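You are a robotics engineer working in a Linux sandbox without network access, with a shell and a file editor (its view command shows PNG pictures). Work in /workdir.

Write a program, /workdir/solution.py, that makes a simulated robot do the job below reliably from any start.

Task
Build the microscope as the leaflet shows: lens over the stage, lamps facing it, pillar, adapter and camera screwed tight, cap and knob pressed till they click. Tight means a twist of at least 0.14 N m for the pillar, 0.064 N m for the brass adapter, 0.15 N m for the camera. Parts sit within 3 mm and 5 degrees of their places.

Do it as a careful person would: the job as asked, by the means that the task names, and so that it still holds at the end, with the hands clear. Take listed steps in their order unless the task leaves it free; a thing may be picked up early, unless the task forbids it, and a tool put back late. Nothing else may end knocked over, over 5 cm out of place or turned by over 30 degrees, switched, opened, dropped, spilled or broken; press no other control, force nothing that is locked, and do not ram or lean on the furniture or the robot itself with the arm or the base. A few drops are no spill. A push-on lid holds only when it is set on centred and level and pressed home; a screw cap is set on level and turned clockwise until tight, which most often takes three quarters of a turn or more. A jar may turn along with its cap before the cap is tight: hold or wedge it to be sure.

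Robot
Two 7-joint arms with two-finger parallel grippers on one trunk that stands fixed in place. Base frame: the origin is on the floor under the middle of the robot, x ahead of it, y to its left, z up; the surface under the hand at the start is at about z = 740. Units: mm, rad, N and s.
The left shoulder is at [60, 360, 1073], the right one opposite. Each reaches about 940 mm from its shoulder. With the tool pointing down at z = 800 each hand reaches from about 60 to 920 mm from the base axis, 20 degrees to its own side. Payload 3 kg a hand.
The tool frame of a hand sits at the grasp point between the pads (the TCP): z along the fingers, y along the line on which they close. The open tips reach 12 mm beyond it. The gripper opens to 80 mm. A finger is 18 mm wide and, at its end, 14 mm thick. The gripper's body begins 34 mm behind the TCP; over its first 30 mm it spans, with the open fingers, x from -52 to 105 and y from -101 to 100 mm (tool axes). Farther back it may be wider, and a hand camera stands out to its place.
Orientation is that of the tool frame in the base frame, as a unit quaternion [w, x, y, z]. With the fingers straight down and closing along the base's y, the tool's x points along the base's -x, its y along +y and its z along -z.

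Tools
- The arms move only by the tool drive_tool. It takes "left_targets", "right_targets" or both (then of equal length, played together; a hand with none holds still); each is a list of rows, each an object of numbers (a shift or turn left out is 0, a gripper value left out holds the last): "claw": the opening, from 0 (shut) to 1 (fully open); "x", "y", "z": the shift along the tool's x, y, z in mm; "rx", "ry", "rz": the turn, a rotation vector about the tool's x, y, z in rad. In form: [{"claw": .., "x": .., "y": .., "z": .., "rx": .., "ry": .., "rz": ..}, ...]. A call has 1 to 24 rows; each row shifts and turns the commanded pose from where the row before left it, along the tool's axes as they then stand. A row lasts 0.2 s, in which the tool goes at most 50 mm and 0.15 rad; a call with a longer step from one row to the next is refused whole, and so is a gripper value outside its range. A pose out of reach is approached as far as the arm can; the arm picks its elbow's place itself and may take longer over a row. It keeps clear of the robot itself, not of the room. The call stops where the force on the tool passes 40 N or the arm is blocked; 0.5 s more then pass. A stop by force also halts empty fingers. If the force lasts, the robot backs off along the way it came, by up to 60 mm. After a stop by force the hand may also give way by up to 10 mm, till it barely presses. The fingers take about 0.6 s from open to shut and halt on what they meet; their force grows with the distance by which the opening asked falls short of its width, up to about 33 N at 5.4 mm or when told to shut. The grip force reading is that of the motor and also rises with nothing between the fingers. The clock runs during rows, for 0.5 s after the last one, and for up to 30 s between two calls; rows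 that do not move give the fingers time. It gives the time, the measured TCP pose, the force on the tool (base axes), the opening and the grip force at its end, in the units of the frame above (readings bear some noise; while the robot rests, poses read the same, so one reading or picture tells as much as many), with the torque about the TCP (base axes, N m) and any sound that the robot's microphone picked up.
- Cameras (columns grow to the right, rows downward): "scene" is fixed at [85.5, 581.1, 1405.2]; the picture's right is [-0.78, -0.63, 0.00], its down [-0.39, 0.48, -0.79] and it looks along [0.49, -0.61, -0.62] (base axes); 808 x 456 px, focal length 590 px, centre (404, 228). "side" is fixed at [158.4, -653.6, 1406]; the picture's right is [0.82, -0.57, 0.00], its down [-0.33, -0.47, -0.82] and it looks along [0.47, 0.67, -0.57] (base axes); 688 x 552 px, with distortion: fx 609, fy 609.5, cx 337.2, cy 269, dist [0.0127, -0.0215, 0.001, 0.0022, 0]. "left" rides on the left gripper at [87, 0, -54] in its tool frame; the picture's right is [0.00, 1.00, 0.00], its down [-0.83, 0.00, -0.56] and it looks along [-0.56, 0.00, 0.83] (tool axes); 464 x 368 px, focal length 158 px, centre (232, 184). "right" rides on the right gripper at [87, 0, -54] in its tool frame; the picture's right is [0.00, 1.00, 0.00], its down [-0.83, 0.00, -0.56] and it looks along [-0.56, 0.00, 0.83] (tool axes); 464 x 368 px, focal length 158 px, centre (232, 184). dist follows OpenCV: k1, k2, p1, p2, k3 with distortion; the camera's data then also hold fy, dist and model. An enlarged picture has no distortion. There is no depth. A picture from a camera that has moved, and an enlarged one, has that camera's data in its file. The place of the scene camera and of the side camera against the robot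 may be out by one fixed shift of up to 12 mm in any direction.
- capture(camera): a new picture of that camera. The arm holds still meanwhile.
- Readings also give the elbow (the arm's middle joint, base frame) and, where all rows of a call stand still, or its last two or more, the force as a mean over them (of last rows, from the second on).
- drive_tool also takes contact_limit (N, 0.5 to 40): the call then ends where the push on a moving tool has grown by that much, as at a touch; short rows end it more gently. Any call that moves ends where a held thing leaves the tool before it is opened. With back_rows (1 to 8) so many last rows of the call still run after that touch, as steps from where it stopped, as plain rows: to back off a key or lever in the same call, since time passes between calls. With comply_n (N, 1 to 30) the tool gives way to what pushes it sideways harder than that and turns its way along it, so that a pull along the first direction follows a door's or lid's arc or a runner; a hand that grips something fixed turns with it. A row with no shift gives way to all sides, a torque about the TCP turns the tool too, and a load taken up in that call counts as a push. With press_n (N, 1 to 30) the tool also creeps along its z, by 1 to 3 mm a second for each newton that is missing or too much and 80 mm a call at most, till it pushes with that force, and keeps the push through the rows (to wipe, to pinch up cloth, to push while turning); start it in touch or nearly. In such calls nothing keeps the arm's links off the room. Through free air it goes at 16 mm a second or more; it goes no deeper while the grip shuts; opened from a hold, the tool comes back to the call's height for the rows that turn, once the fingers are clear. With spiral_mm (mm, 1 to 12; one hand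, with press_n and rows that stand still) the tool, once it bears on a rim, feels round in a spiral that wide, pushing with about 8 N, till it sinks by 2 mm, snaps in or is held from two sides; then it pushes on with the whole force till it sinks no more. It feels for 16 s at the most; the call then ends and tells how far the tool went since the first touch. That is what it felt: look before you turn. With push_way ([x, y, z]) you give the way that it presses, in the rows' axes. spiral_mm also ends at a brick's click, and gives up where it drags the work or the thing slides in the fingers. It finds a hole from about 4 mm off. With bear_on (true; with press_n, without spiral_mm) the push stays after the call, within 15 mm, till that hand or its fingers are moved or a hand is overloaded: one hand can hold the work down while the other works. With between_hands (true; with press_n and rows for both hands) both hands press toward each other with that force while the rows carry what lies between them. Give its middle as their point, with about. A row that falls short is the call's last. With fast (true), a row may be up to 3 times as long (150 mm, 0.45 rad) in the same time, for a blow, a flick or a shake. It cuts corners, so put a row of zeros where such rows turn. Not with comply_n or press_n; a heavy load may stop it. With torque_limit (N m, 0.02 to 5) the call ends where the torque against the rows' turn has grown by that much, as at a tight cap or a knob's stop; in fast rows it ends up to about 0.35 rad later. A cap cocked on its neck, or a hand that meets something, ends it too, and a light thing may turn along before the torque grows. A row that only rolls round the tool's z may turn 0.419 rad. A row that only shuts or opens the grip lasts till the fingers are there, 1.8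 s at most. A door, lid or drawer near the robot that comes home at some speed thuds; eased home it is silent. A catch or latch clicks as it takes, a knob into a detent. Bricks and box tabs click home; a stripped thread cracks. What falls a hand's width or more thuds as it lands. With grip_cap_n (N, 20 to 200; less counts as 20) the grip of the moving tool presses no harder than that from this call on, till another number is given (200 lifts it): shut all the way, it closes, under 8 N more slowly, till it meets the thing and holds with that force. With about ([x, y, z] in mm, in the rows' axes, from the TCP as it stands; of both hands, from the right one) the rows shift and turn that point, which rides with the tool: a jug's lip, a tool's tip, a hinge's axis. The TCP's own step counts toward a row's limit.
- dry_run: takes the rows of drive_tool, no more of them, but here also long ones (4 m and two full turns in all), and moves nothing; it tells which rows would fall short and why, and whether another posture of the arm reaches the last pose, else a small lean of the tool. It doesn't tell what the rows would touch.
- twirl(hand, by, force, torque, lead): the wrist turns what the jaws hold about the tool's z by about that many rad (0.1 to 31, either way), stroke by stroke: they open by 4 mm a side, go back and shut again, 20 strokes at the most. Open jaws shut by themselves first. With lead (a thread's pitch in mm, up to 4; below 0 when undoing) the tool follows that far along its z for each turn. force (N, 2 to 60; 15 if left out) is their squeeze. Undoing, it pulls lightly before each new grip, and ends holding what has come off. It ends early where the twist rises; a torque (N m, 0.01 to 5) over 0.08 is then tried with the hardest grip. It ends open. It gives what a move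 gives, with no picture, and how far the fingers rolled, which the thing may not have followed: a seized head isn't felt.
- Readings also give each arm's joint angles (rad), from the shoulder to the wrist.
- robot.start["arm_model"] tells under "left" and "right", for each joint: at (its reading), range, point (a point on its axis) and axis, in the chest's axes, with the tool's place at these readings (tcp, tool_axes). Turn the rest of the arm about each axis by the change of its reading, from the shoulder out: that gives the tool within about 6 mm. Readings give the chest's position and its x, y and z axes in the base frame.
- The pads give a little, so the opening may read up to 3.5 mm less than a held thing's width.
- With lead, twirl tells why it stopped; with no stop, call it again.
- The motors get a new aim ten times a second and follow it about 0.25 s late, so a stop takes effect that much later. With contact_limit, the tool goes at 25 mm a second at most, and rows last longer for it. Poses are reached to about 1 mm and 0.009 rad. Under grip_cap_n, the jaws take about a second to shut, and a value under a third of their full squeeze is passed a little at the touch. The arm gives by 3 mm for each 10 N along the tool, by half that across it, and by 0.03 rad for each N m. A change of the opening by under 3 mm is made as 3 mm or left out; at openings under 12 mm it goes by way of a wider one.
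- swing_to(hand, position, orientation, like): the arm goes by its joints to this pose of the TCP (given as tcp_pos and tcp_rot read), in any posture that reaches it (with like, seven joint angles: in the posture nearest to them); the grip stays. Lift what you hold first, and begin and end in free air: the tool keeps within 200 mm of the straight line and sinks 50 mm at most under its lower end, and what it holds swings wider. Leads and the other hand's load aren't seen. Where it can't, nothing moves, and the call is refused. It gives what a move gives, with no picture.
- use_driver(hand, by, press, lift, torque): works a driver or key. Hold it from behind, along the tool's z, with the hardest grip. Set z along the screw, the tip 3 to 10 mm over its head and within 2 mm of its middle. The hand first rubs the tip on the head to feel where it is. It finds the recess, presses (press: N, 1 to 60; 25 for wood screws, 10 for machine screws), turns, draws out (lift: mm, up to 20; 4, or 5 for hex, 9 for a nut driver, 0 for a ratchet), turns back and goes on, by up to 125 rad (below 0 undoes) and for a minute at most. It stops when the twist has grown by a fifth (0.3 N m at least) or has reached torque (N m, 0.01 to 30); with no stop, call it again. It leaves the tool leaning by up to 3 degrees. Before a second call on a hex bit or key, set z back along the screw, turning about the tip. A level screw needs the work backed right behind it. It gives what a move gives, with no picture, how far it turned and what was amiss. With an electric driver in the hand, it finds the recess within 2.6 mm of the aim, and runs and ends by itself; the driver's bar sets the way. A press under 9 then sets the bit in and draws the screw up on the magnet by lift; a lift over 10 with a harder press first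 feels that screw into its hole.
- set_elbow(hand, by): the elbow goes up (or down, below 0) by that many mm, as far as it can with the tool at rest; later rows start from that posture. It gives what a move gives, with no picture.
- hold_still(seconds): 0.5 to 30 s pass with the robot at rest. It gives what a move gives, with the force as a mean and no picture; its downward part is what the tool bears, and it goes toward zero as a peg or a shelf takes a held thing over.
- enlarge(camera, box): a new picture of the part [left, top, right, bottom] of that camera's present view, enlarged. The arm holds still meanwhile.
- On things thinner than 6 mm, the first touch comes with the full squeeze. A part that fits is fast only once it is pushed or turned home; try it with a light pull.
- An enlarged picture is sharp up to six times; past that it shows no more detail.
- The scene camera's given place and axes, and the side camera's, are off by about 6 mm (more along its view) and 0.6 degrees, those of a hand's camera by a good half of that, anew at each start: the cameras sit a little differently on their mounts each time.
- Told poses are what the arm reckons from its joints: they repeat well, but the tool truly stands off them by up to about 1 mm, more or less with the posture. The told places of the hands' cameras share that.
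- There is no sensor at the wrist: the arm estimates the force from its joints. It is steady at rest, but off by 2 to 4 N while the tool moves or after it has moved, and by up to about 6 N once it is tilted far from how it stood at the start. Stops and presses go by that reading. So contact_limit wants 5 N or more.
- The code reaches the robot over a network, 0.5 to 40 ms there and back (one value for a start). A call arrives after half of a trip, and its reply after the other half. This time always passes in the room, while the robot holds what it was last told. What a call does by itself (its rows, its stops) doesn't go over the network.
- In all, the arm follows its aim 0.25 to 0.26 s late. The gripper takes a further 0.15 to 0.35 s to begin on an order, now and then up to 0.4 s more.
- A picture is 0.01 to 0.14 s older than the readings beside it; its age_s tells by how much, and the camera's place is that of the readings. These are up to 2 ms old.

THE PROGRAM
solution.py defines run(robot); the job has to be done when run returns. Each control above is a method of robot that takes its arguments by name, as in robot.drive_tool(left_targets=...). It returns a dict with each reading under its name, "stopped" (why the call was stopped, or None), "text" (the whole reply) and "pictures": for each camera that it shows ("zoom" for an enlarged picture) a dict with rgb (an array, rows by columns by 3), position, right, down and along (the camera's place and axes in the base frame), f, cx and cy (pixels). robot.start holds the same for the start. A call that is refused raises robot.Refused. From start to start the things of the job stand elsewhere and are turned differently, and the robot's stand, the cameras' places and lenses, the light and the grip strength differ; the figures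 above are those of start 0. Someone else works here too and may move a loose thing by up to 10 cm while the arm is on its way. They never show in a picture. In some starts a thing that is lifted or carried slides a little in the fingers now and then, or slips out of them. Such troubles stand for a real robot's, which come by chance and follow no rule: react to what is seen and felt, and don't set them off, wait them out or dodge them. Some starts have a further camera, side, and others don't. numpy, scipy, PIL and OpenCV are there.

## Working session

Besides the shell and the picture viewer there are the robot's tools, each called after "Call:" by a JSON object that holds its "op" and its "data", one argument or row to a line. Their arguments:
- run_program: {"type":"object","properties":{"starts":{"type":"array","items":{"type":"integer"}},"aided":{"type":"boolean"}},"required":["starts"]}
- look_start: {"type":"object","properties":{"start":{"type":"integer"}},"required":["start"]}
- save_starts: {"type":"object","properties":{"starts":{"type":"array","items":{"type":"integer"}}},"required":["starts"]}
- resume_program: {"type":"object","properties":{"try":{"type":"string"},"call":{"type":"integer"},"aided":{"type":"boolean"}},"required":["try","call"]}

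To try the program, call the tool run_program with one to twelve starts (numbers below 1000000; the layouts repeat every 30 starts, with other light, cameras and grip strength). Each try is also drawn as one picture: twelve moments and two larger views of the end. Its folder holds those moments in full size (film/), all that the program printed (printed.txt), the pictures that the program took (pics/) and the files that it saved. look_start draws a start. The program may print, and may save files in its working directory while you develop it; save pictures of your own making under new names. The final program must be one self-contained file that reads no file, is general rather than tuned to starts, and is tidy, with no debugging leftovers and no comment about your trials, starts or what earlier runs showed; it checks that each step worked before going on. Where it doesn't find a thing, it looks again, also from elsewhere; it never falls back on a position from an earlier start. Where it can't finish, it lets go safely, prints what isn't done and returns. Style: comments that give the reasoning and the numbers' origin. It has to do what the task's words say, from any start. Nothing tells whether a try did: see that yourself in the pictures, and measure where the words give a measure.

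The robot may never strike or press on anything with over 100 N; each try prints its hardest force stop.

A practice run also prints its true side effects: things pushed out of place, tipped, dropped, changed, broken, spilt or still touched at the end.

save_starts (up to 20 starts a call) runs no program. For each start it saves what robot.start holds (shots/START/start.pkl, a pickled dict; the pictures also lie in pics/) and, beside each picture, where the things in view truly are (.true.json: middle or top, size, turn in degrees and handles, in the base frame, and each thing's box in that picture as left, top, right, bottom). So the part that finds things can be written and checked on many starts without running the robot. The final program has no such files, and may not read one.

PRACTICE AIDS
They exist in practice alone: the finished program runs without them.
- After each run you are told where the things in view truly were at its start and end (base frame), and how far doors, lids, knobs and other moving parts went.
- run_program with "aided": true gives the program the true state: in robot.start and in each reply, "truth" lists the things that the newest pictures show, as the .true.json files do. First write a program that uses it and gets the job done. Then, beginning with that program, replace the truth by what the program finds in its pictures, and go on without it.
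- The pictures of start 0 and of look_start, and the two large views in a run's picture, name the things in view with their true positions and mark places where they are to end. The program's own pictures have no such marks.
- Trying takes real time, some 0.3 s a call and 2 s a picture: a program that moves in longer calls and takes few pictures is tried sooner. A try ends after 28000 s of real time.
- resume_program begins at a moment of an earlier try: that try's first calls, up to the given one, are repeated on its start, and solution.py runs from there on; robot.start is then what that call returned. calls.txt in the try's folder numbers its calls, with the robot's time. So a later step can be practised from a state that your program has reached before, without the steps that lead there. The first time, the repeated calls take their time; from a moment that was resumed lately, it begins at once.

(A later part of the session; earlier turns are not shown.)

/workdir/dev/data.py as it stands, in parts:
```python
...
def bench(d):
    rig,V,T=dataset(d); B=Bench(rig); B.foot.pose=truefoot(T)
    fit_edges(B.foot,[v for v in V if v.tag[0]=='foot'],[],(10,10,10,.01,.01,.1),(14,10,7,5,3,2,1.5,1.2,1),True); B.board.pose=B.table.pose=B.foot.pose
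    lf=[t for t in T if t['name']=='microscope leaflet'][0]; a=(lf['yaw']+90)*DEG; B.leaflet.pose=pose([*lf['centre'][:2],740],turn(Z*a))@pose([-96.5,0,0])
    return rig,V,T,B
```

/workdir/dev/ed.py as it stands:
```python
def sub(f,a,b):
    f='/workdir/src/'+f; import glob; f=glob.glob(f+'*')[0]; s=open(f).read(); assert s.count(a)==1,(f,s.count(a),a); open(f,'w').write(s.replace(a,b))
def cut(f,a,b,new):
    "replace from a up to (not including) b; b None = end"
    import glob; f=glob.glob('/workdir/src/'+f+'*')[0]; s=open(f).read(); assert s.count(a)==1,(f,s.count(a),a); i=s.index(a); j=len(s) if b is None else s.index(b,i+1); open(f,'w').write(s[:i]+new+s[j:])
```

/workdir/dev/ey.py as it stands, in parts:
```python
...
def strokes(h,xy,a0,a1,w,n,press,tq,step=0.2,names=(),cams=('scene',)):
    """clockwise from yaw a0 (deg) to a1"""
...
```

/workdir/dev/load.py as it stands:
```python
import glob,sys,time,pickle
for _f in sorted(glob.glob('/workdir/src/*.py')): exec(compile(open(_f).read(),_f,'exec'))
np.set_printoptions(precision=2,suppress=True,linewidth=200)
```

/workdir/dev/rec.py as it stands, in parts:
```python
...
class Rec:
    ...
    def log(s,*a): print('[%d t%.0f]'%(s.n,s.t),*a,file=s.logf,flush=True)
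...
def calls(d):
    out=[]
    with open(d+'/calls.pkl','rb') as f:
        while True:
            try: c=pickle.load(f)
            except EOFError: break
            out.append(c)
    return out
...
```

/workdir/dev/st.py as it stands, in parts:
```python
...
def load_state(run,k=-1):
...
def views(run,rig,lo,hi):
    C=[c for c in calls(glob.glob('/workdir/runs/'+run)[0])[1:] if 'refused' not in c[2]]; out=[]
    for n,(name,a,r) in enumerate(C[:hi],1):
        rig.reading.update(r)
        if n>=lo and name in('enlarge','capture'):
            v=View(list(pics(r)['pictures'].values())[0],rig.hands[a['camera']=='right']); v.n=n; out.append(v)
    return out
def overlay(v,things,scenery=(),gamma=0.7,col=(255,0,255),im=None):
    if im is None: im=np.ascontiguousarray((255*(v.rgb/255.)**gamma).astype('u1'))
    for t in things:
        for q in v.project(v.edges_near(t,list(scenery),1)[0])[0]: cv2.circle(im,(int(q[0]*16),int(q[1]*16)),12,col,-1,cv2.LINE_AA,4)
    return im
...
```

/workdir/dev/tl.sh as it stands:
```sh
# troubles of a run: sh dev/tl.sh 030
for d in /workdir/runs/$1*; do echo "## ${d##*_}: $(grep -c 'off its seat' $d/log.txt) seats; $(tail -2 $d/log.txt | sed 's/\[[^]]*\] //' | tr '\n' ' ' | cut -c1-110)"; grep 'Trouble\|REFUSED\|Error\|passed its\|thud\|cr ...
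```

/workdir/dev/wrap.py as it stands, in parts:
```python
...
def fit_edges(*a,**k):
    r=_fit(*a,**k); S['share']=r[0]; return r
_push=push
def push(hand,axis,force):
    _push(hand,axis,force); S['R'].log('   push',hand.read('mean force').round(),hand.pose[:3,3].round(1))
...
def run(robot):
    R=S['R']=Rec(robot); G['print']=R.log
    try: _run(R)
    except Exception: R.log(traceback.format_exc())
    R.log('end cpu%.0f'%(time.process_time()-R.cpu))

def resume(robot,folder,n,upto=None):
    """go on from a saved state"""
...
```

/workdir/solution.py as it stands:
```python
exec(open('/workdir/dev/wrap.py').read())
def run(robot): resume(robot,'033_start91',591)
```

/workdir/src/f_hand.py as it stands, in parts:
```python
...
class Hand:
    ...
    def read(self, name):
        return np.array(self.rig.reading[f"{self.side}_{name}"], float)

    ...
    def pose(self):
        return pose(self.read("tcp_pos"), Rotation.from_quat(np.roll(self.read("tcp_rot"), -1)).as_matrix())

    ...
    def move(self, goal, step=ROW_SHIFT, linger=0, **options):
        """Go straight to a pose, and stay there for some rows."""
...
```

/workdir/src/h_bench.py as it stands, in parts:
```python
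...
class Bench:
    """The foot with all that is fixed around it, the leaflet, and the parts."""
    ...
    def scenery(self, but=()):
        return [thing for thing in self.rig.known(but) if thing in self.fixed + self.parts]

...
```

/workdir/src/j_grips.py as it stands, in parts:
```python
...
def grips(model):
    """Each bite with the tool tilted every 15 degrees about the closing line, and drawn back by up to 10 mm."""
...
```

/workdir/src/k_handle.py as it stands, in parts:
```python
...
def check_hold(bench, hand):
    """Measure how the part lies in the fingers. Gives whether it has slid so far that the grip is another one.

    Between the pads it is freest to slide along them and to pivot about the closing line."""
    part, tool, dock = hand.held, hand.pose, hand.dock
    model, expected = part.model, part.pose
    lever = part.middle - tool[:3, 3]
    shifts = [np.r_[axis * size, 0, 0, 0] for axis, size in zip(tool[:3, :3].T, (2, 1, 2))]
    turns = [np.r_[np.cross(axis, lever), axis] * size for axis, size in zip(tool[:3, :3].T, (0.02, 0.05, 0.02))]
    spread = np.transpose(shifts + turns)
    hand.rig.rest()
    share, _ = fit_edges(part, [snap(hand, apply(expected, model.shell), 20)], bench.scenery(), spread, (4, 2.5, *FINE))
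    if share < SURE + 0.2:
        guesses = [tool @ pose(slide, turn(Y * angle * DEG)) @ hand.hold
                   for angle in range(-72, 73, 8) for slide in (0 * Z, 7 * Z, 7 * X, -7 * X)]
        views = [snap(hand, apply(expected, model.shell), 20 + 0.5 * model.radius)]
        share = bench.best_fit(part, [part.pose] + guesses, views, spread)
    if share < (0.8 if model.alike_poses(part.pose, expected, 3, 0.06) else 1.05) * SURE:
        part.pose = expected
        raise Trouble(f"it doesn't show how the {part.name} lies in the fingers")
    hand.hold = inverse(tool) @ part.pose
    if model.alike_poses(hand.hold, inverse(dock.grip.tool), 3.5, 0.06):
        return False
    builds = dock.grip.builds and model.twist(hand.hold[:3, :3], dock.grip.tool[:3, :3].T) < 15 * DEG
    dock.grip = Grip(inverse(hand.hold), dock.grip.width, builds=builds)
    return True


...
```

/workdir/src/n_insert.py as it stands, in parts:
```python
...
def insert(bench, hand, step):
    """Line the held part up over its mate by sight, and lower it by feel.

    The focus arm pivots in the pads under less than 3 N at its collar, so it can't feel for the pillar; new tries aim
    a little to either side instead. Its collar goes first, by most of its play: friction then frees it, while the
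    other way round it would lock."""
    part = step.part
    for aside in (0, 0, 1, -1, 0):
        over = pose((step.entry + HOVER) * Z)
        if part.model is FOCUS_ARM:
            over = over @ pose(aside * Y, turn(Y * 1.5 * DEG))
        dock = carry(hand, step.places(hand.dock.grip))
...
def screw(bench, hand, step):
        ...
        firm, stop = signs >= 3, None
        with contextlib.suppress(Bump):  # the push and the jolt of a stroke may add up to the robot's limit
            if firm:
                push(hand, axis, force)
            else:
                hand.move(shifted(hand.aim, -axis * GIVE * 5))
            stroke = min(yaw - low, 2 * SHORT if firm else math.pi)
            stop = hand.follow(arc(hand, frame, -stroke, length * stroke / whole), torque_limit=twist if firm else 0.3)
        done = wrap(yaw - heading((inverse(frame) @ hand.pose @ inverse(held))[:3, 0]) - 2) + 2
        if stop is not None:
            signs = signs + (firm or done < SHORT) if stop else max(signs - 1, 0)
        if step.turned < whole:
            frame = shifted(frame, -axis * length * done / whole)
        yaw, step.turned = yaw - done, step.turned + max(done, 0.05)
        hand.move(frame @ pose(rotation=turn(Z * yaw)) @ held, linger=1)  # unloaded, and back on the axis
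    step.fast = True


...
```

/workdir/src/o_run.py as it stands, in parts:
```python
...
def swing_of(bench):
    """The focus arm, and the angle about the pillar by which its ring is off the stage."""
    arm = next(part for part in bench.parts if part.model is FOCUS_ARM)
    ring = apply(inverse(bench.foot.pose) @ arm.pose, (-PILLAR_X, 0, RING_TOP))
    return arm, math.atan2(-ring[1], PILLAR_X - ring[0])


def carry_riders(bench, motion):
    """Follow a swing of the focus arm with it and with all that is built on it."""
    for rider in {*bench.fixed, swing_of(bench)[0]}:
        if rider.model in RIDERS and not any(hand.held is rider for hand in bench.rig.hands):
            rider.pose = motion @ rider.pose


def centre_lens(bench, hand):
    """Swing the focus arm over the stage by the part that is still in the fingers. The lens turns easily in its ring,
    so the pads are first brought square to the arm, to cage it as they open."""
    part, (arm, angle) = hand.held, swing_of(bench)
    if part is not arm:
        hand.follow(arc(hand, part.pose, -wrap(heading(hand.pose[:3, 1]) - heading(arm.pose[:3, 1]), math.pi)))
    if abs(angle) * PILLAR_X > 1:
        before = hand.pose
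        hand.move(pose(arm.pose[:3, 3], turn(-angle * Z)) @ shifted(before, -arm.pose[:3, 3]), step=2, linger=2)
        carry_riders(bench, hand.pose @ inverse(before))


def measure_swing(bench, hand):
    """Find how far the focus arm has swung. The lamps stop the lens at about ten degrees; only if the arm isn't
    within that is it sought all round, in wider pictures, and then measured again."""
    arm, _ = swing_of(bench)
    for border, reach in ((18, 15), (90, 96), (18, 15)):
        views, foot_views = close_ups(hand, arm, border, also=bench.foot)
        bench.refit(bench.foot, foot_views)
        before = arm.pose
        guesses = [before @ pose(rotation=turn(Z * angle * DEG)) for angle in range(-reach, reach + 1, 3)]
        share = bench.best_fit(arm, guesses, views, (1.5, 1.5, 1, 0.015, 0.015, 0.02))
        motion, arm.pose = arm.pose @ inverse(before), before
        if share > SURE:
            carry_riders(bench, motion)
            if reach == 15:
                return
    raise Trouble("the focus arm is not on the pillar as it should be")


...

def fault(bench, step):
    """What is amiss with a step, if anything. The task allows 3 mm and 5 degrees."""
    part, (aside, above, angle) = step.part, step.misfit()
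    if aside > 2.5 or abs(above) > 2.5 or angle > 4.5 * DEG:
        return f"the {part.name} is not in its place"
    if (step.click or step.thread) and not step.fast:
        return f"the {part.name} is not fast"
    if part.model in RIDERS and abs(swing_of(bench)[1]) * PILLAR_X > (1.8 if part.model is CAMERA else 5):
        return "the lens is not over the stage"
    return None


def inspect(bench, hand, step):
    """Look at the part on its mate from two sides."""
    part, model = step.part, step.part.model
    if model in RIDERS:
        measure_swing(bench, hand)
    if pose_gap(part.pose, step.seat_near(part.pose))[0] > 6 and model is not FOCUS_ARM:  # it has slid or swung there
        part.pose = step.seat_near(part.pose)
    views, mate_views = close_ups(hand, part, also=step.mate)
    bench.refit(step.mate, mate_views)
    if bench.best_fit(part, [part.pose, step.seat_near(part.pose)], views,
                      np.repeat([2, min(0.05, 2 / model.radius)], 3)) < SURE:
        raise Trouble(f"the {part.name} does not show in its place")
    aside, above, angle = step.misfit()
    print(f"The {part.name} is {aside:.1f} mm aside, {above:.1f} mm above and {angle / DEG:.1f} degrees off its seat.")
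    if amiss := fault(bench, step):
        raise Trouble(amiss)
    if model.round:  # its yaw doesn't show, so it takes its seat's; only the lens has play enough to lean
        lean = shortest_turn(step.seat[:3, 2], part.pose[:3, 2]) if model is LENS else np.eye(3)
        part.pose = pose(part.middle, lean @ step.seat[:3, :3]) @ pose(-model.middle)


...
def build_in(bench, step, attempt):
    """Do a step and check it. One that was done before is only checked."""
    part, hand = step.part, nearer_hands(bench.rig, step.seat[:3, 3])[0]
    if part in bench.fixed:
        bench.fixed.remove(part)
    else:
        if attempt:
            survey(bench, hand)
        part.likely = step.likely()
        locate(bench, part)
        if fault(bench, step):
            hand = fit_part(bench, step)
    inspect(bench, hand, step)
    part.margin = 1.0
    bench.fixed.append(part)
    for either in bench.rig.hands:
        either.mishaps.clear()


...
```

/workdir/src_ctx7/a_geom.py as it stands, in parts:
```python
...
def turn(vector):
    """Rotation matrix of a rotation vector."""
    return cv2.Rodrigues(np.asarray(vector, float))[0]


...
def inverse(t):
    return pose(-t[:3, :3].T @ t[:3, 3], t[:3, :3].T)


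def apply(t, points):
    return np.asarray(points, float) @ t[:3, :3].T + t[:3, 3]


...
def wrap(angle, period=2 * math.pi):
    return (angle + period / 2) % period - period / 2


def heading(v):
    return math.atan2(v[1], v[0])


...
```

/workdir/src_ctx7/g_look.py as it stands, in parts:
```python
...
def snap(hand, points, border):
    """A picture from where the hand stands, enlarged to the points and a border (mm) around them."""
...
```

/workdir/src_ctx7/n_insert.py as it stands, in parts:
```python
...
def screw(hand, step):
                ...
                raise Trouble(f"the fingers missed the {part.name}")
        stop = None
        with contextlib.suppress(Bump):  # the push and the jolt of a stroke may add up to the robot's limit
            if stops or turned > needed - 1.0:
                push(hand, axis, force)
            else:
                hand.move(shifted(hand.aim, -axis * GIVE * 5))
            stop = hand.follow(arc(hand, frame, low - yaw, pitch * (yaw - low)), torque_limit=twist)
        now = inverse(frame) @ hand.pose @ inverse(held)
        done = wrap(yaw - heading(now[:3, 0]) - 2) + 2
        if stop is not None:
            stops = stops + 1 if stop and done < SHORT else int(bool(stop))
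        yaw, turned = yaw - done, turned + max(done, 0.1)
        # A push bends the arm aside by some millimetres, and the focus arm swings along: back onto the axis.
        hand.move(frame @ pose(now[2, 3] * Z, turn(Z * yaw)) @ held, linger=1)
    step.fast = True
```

```bash
cd /workdir; cut -c1-125 runs/034_start91/log.txt | sed -e 's/stopped in row [0-9]* ([a-z]* hand): //' ; python3 dev/strokes.py 034
```

```text
[0 t0] ===== focus arm cpu0
[6 t838] locate focus arm [530.8 299.9 765.9] t0 -> 
[6 t838] take focus arm [530.8 299.9 765.9] t0 l tilt0 z14 lean0 yaw-60 o14 c0.1
[10 t846]    ~ glance focus arm [ 0.3 -0.  -0.1] [ 0.  0. -0.] 0.73
[18 t853]    ~ check_hold focus arm [ 0.5 -0.8  0.4] [ 0.3  0.  -1. ] 0.43
[18 t853] insert l focus arm [531.6 299.4 797.8] t0
[24 t860]    ~ check_hold focus arm [-0.1  0.7 -0.7] [-0.2  0.3 -0. ] 0.32
[28 t863]    ~ check_hold focus arm [0.5 0.2 0. ] [ 0.1 -0.1  0.1] 0.44
[29 t863]    ~ refit pillar [-0.  -0.2 -0. ] [ 0. -0.  0.] 0.45
[32 t873] lower l focus arm [573.8  86.1 855.5] t1 0.00 -> 1.00
[32 t873] centre_lens l
[46 t887]    ~ refit foot [0.4 0.1 0.1] [-0.  0.  0.] 0.79
[54 t897]    ~ refit pillar [ 0.  -0.2  0.1] [ 0. -0.  0.] 0.60
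[54 t897] The focus arm is 0.2 mm aside, 0.5 mm above and 1.8 degrees off its seat.
[54 t897] ===== cap cpu11
[63 t911] locate cap [ 402.9 -215.6  754.2] t1 -> 
[63 t911] take cap [ 402.9 -215.6  754.2] t1 r tilt0 z15 lean1 yaw2 o14 c0.5
[67 t921]    ~ glance cap [-0.1  0.1  0.2] [-0.  -0.1 -0. ] 0.99
[74 t929]    ~ check_hold cap [0.  0.5 0.4] [ 0.  -0.7 -0. ] 0.94
[74 t929] insert r cap [ 402.4 -215.7  786.2] t1
[79 t934]    ~ check_hold cap [ 0.4 -0.1 -0.2] [-0.1 -0.1 -0. ] 0.94
[82 t936]    ~ check_hold cap [ 0.4 -0.1 -0.7] [-0.2 -0.1  0. ] 0.95
[83 t936]    ~ refit pillar [-0.   0.6  0. ] [-0. -0. -0.] 0.80
[86 t945]    ! r [621.4  85.2 952.6] F [-1. -2.  0.] w28.9 it sank and bears again, or is held
[86 t945] lower r cap [621.7  85.5 943.8] t0 0.00 -> 1.00
[99 t957]    ~ refit pillar [-0.1  0.7  0. ] [-0.  0. -0.] 0.86
[99 t957] The cap is 0.1 mm aside, -1.7 mm above and 0.3 degrees off its seat.
[99 t957] ===== lens cpu14
[105 t964] locate lens [ 635.7 -133.4  770.5] t85 -> 
[105 t964] take lens [ 635.7 -133.4  770.5] t85 r tilt60 z68 lean25 yaw60 o14 c0.0
[109 t970]    ~ glance lens [ 0.1  0.3 -0.2] [ 0. -0.  0.] 0.75
[116 t979]    ~ check_hold lens [0.1 0.3 0.3] [-0.1  0.  -0.2] 0.81
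[116 t979] put_down r
[121 t987]    ! r [ 635.5 -139.2  816.3] F [-1. -2. -1.] w48.8 the force on the tool changed b
[134 t1003] locate lens [ 636.  -131.2  784.3] t0 -> 
[134 t1003] take lens [ 636.  -131.2  784.3] t0 r tilt0 z70 lean0 yaw-6 o14 c0.0
[138 t1008]    ~ glance lens [ 0.2 -0.1  0. ] [-0.1 -0.1 -0. ] 0.83
[145 t1016]    ~ check_hold lens [ 1.1 -0.1  0.4] [-0.1 -0.5 -0.1] 0.81
[145 t1016] insert r lens [ 636.5 -131.6  816.4] t1
[149 t1019]    ~ check_hold lens [-0.7 -0.1 -0.8] [-0.1  0.2  0. ] 0.81
[152 t1021]    ~ check_hold lens [-0.2  0.   0.1] [ 0.  -0.2 -0.1] 0.81
[153 t1021]    ~ refit focus arm [-0.4  0.2 -0.1] [ 0.  -0.  -0.1] 0.73
[155 t1026] lower r lens [533.1  87.9 832.6] t2 0.00 -> 1.00
[155 t1026] centre_lens r
[170 t1043]    ~ refit foot [-0.4  0.5 -0.3] [ 0.  0. -0.] 0.73
[178 t1051]    ~ refit focus arm [0.1 0.1 0. ] [ 0.  0. -0.] 0.78
[178 t1051] The lens is 0.7 mm aside, -0.3 mm above and 0.3 degrees off its seat.
[178 t1051] ===== adapter cpu23
[186 t1061] locate adapter [ 708.4 -242.2  757.8] t0 -> 
[186 t1061] take adapter [ 708.4 -242.2  757.8] t0 r tilt0 z24 lean0 yaw6 o14 c0.0
[190 t1068]    ~ glance adapter [ 0.2 -0.3  0.1] [ 0.   0.2 -0. ] 0.90
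[197 t1077]    ~ check_hold adapter [0.  0.4 0.3] [ 0.1  0.4 -0. ] 0.90
[197 t1077] insert r adapter [ 708.7 -242.5  801.7] t1
[202 t1084]    ~ check_hold adapter [-0.  -0.1 -0.4] [0.  0.1 0. ] 0.88
[206 t1087]    ~ check_hold adapter [ 0.4 -0.2 -0.2] [ 0.  -0.1  0. ] 0.87
[207 t1087]    ~ refit lens [-0.2  0.   0. ] [ 0. -0.  0.] 0.82
[209 t1090] lower r adapter [531.1  86.8 883.1] t2 2.00 -> 1.00
[209 t1090] screw r adapter [531.1  86.8 883.1] t2
[217 t1101]    ~ glance adapter [0.2 0.9 0.7] [0.2 0.3 0. ] 0.88
[228 t1118]    ~ glance adapter [0.1 0.5 0.1] [0.2 0.2 0. ] 0.91
[239 t1134]    ~ glance adapter [0.2 0.1 0.5] [0.3 0.2 0. ] 0.91
[250 t1149]    ~ glance adapter [ 0.2  0.5 -0. ] [0.2 0.3 0. ] 0.90
[261 t1166]    ~ glance adapter [0.2 0.4 0. ] [0.3 0.2 0. ] 0.90
[272 t1180]    ~ glance adapter [ 0.6  0.4 -0.5] [0.2 0.2 0. ] 0.89
[283 t1196]    ~ glance adapter [ 0.2  0.7 -0.9] [0.1 0.2 0. ] 0.90
[294 t1211]    ~ glance adapter [-0.2  0.9 -0.3] [0.2 0.2 0. ] 0.89
[305 t1226]    ~ glance adapter [ 0.2 -0.5 -0.9] [0.2 0.2 0. ] 0.91
[316 t1242]    ~ glance adapter [-0.4  0.8 -1.2] [0.2 0.2 0. ] 0.89
[327 t1257]    ~ glance adapter [ 0.   0.5 -1. ] [0.2 0.2 0. ] 0.90
[338 t1275]    ~ glance adapter [ 0.1  0.4 -1. ] [0.2 0.2 0. ] 0.89
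[349 t1292]    ~ glance adapter [-0.4  1.5 -1. ] [0.2 0.2 0. ] 0.91
[358 t1305]    push [-1.  0. 25.] [531.6  89.1 888. ]
[359 t1306]    ! r [531.1  89.9 888.2] F [ 0. -1.  4.] w32.9 the torque grew by the amount ask
[365 t1314]    push [-1. -0. 31.] [531.3  90.  888. ]
[366 t1315]    ! r [531.4  90.  888.3] F [-0. -2.  3.] w32.9 the torque grew by the amount ask
[367 t1316] centre_lens r
[381 t1331]    ~ refit foot [ 1.2  0.3 -0.3] [ 0.  0. -0.] 0.80
[389 t1339]    ~ refit lens [-1.  -0.2 -0.1] [ 0.  -0.1  0. ] 0.74
[389 t1339] The adapter is 0.2 mm aside, 0.5 mm above and 0.3 degrees off its seat.
[389 t1339] ===== camera cpu30
[396 t1348] locate camera [571.1 -42.5 770.3] t1 -> 
[396 t1348] take camera [571.1 -42.5 770.3] t1 r tilt0 z37 lean1 yaw-235 o14 c0.0
[400 t1354]    ~ glance camera [-0.1  0.  -0. ] [-0.1  0.1 -0. ] 0.78
[407 t1363]    ~ check_hold camera [ 0.   0.  -0.1] [ 0.5  0.3 -0.1] 0.76
[407 t1363] insert r camera [570.8 -42.2 838.3] t1
[411 t1370]    ~ check_hold camera [ 0.6  0.  -0.7] [-0.2 -0.4  0.2] 0.80
[415 t1373]    ~ check_hold camera [-0.1  0.1  0.5] [ 0.2 -0.1  0.2] 0.81
[416 t1373]    ~ refit adapter [0.1 0.1 0.1] [-0.  0. -0.] 0.84
[418 t1376] lower r camera [531.1  89.4 918. ] t2 2.00 -> 1.00
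[418 t1376] screw r camera [531.1  89.4 918. ] t2
[426 t1386]    ~ glance camera [ 0.3  0.6 -0. ] [-0.  -0.  -0.1] 0.74
[437 t1403]    ~ glance camera [ 0.7  0.1 -0.1] [ 0.1 -0.1 -0.3] 0.76
[448 t1418]    ~ glance camera [-0.3  0.3  0.3] [-0.  -0.  -0.2] 0.72
[459 t1433]    ~ glance camera [-0.1 -0.2 -0.7] [-0.1 -0.1 -0. ] 0.72
[470 t1448]    ~ glance camera [-0.2  0.9 -0.6] [ 0.1 -0.  -0.1] 0.73
[481 t1465]    ~ glance camera [ 0.3  0.1 -0.4] [ 0.1 -0.1 -0. ] 0.75
[486 t1473]    ! r [530.2  90.3 931.9] F [-1. -1.  1.] w43.7 the torque grew by the amount ask
[495 t1484]    ~ glance camera [ 0.3 -0.1 -0.7] [ 0.1 -0.1 -0.1] 0.77
[506 t1500]    ~ glance camera [ 0.6  0.1 -0. ] [-0.  -0.  -0.1] 0.74
[517 t1516]    ~ glance camera [ 1.1  0.1 -0.2] [ 0.1 -0.1 -0.3] 0.78
[528 t1532]    ~ glance camera [ 0.9  0.2 -0.2] [ 0.1 -0.1 -0.2] 0.74
[539 t1549]    ~ glance camera [ 0.5  0.2 -0.6] [ 0.1 -0.  -0.2] 0.76
[550 t1564]    ~ glance camera [ 0.6  0.  -0.9] [ 0.1 -0.1 -0.2] 0.77
[561 t1582]    ~ glance camera [ 0.2 -0.1 -1.3] [ 0.1 -0.  -0.2] 0.75
[569 t1594]    push [-3. -2. 26.] [530.5  89.9 930.6]
[570 t1595]    ! r [530.5  89.9 930.3] F [-0. -2.  1.] w43.7 the torque grew by the amount ask
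[576 t1602]    push [-5. -2. 28.] [530.7  89.9 929.9]
[577 t1603]    ! r [530.3  90.2 925.6] F [-2.  1. 10.] w43.7 the torque grew by the amount ask
[578 t1605] centre_lens r
[593 t1627]    ~ refit foot [ 1.7 -0.1 -0.1] [-0.   0.  -0.2] 0.76
[601 t1636]    ~ refit adapter [ 0.6  0.8 -0.2] [0. 0. 0.] 0.90
[601 t1636] The camera is 0.8 mm aside, -0.8 mm above and 1.4 degrees off its seat.
[601 t1636] Trouble: the lens is not over the stage.
[601 t1636] ===== camera cpu39
[601 t1636] survey l
[613 t1652]    ~ refit foot [ 0.1 -0.6  0.2] [-0.   0.  -0.1] 0.75
[619 t1662] locate camera [533.   89.4 916.9] t2 -> 
[619 t1662] regrip camera [533.   89.4 916.9] t2
[619 t1662] take camera [533.   89.4 916.9] t2 l tilt0 z37 lean2 yaw13 o14 c0.0
[623 t1672]    ~ glance camera [-0.1  0.7  0.3] [-0.2  0.  -0. ] 0.79
[626 t1678] centre_lens l
[643 t1697]    ~ refit foot [ 0.1 -0.1  0.2] [ 0. -0. -0.] 0.73
[651 t1707]    ~ refit adapter [ 0.1 -1.1 -0.1] [-0. -0. -0.] 0.88
[651 t1707] The camera is 0.7 mm aside, -0.5 mm above and 3.1 degrees off its seat.
[651 t1707] ===== lamp cpu48
[660 t1716]    ~ refit foot [0.1 0.2 0.1] [-0. -0.  0.] 0.87
[660 t1716] The lamp is 0.6 mm aside, 0.4 mm above and 1.6 degrees off its seat.
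[660 t1716] ===== lamp cpu49
[669 t1727]    ~ refit foot [-0.3 -0.1  0. ] [ 0.  0. -0.] 0.84
[669 t1727] The lamp is 0.1 mm aside, 0.7 mm above and 1.0 degrees off its seat.
[669 t1727] ===== camera cpu50
[680 t1739]    ~ refit foot [ 0.1 -0.1  0.1] [ 0. -0. -0.] 0.76
[688 t1749]    ~ refit adapter [ 0.1 -0.1 -0.1] [ 0. -0.  0.] 0.88
[688 t1749] The camera is 0.5 mm aside, -0.5 mm above and 2.7 degrees off its seat.
[690 t1752] end
91 r adap 3.3 89 90 90 90 90 90 90 90 90 90 90 90 90 P12* P1*
91 r came 3.3 90 90 90 90 90 90 23* 67 91 90 90 90 90 90 P5* P12*
```

```bash
cd /workdir && cat > /tmp/t.py <<'E'
exec(open('/workdir/dev/st.py').read())
rig,B,steps=load_state('033_start91',591)
p=steps[6].part
vs=views('034_start91',rig,10,30)
print([v.n for v in vs])
C=[c for c in calls('/workdir/runs/034_start91')[1:] if 'refused' not in c[2]]
h=rig.hands[0]
g=[g for g in grips(FOCUS_ARM) if g.builds and abs(g.tool[2,3]-14)<.1]
ims=[]
for v in vs:
    if v.n in(17,23,27,29):
        tool=v.told@inverse(h.lens)
        gg=max(g,key=lambda g:(tool@inverse(g.tool))[0,0])
        p.pose=tool@inverse(gg.tool)
        sh=fit_edges(p,[v],B.scenery(),(2,2,2,.02,.02,.02),(4,2.5,*FINE)); print(v.n,sh)
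        ims.append(overlay(v,[p] if v.n!=29 else [steps[4].part],B.scenery()))
cv2.imwrite('/tmp/a.png',np.vstack([np.hstack(ims[:2]),np.hstack(ims[2:4])])[...,::-1])
E
OMP_NUM_THREADS=1 python3 /tmp/t.py
```

```text
[10, 17, 18, 23, 24, 27, 28, 29]
17 (0.5626961323386772, 295.0)
23 (0.5553012985002389, 294.0)
27 (0.5640577417447994, 297.0)
29 (0.5654272955056173, 140.0)
```

View /tmp/a.png

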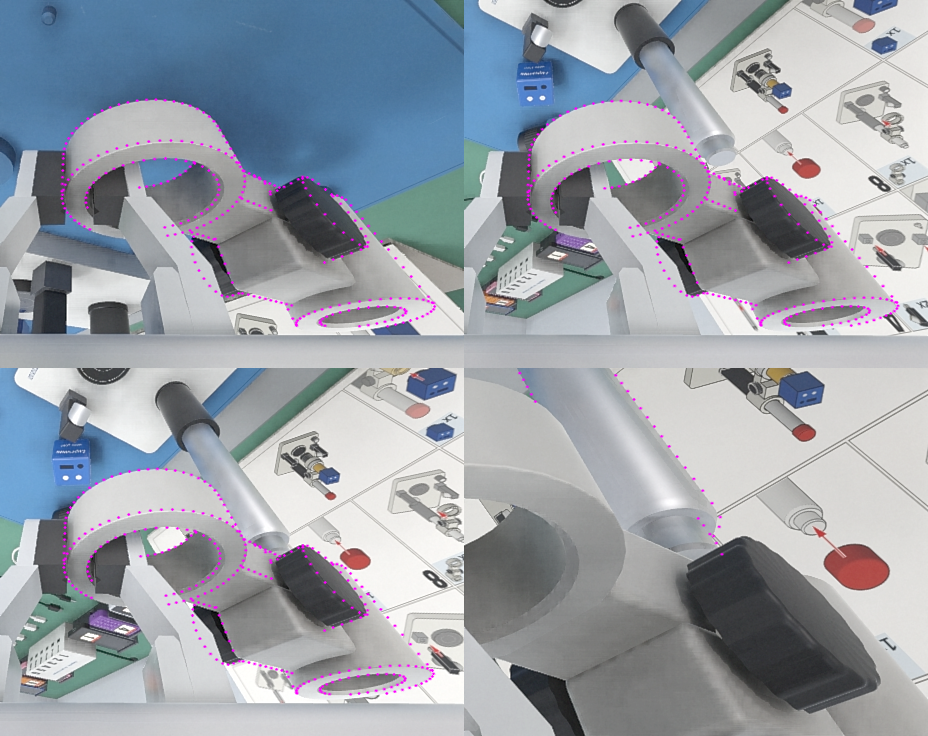

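```bash
cd /workdir && cat > /tmp/e3.py <<'E'
exec(open('/workdir/dev/ed.py').read())
sub('k_','''    share, _ = fit_edges(part, [snap(hand, apply(expected, model.shell), 20)], bench.scenery(), spread, (4, 2.5, *FINE))
''','''    views = [snap(hand, apply(expected, model.shell), 20)]
    share, _ = fit_edges(part, views, bench.scenery(), spread, (4, 2.5, *FINE))
''')
sub('k_','''        views = [snap(hand, apply(expected, model.shell), 20 + 0.5 * model.radius)]
''','''        views.append(snap(hand, apply(expected, model.shell), 20 + 0.5 * model.radius))
''')
sub('n_','''        done = wrap(yaw - heading((inverse(frame) @ hand.pose @ inverse(held))[:3, 0]) - 2) + 2
''','''        now = inverse(frame) @ hand.pose @ inverse(held)
        done = wrap(yaw - heading(now[:3, 0]) - 2) + 2
''')
sub('n_','''        hand.move(frame @ pose(rotation=turn(Z * yaw)) @ held, linger=1)  # unloaded, and back on the axis
''','''        # Unloaded and back on the axis, but no higher than the pads have slid down the part.
        hand.move(frame @ pose(min(now[2, 3], 0) * Z, turn(Z * yaw)) @ held, linger=1)
''')
cut('o_','def carry_riders(','def centre_lens','''def carry_riders(bench, motion):
    """Follow a motion of the focus arm with all that is built on it."""
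    for rider in {*bench.fixed, swing_of(bench)[0]}:
        if rider.model in RIDERS:
            rider.pose = motion @ rider.pose


''')
cut('o_','    if abs(angle) * PILLAR_X > 1:','def measure_swing','''    if abs(angle) * PILLAR_X > 0.6:
        motion = pose(arm.pose[:3, 3], turn(-angle * Z)) @ pose(-arm.pose[:3, 3])
        carry_riders(bench, motion)
        hand.move(motion @ hand.pose, step=2, linger=2)


''')
sub('o_','''def fault(bench, step):
    """What is amiss with a step, if anything. The task allows 3 mm and 5 degrees."""''','''def fault(bench, step, attempt):
    """What is amiss with a step, if anything. The task allows 3 mm and 5 degrees. Each part that goes on the focus arm
    swings it a little, so it is centred closely only with the last; the first attempts aim at half of what is allowed."""''')
sub('o_','''    if part.model in RIDERS and abs(swing_of(bench)[1]) * PILLAR_X > (1.8 if part.model is CAMERA else 5):
''','''    allowed = 5 if part.model is not CAMERA else 1.4 if attempt < 3 else 2.2
    if part.model in RIDERS and abs(swing_of(bench)[1]) * PILLAR_X > allowed:
''')
sub('o_','def inspect(bench, hand, step):','def inspect(bench, hand, step, attempt):')
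sub('o_','if amiss := fault(bench, step):','if amiss := fault(bench, step, attempt):')
sub('o_','        if fault(bench, step):','        if fault(bench, step, attempt):')
sub('o_','    inspect(bench, hand, step)\n','    inspect(bench, hand, step, attempt)\n')
sub('n_','''    The focus arm pivots in the pads under less than 3 N at its collar, so it can't feel for the pillar; new tries aim''','''    The focus arm pivots in the pads under about 5 N at its collar, so it can't feel for the pillar; new tries aim''')
E
python3 /tmp/e3.py && python3 - <<'E'
s=open('/workdir/dev/wrap.py').read()
s=s.replace("_push=push\n","""_ms=measure_swing
def measure_swing(B,h):
    _ms(B,h); S['R'].log('   ~ swing %.1f mm'%(swing_of(B)[1]*90))
_bf=Bench.best_fit
def best_fit(*a,**k):
    S['share']=r=_bf(*a,**k); return r
Bench.best_fit=best_fit
_push=push
""")
open('/workdir/dev/wrap.py','w').write(s)
E
echo "exec(open('/workdir/dev/wrap.py').read())" > solution.py; python3 -c "exec(open('solution.py').read())"
```

```text
(no output)
```

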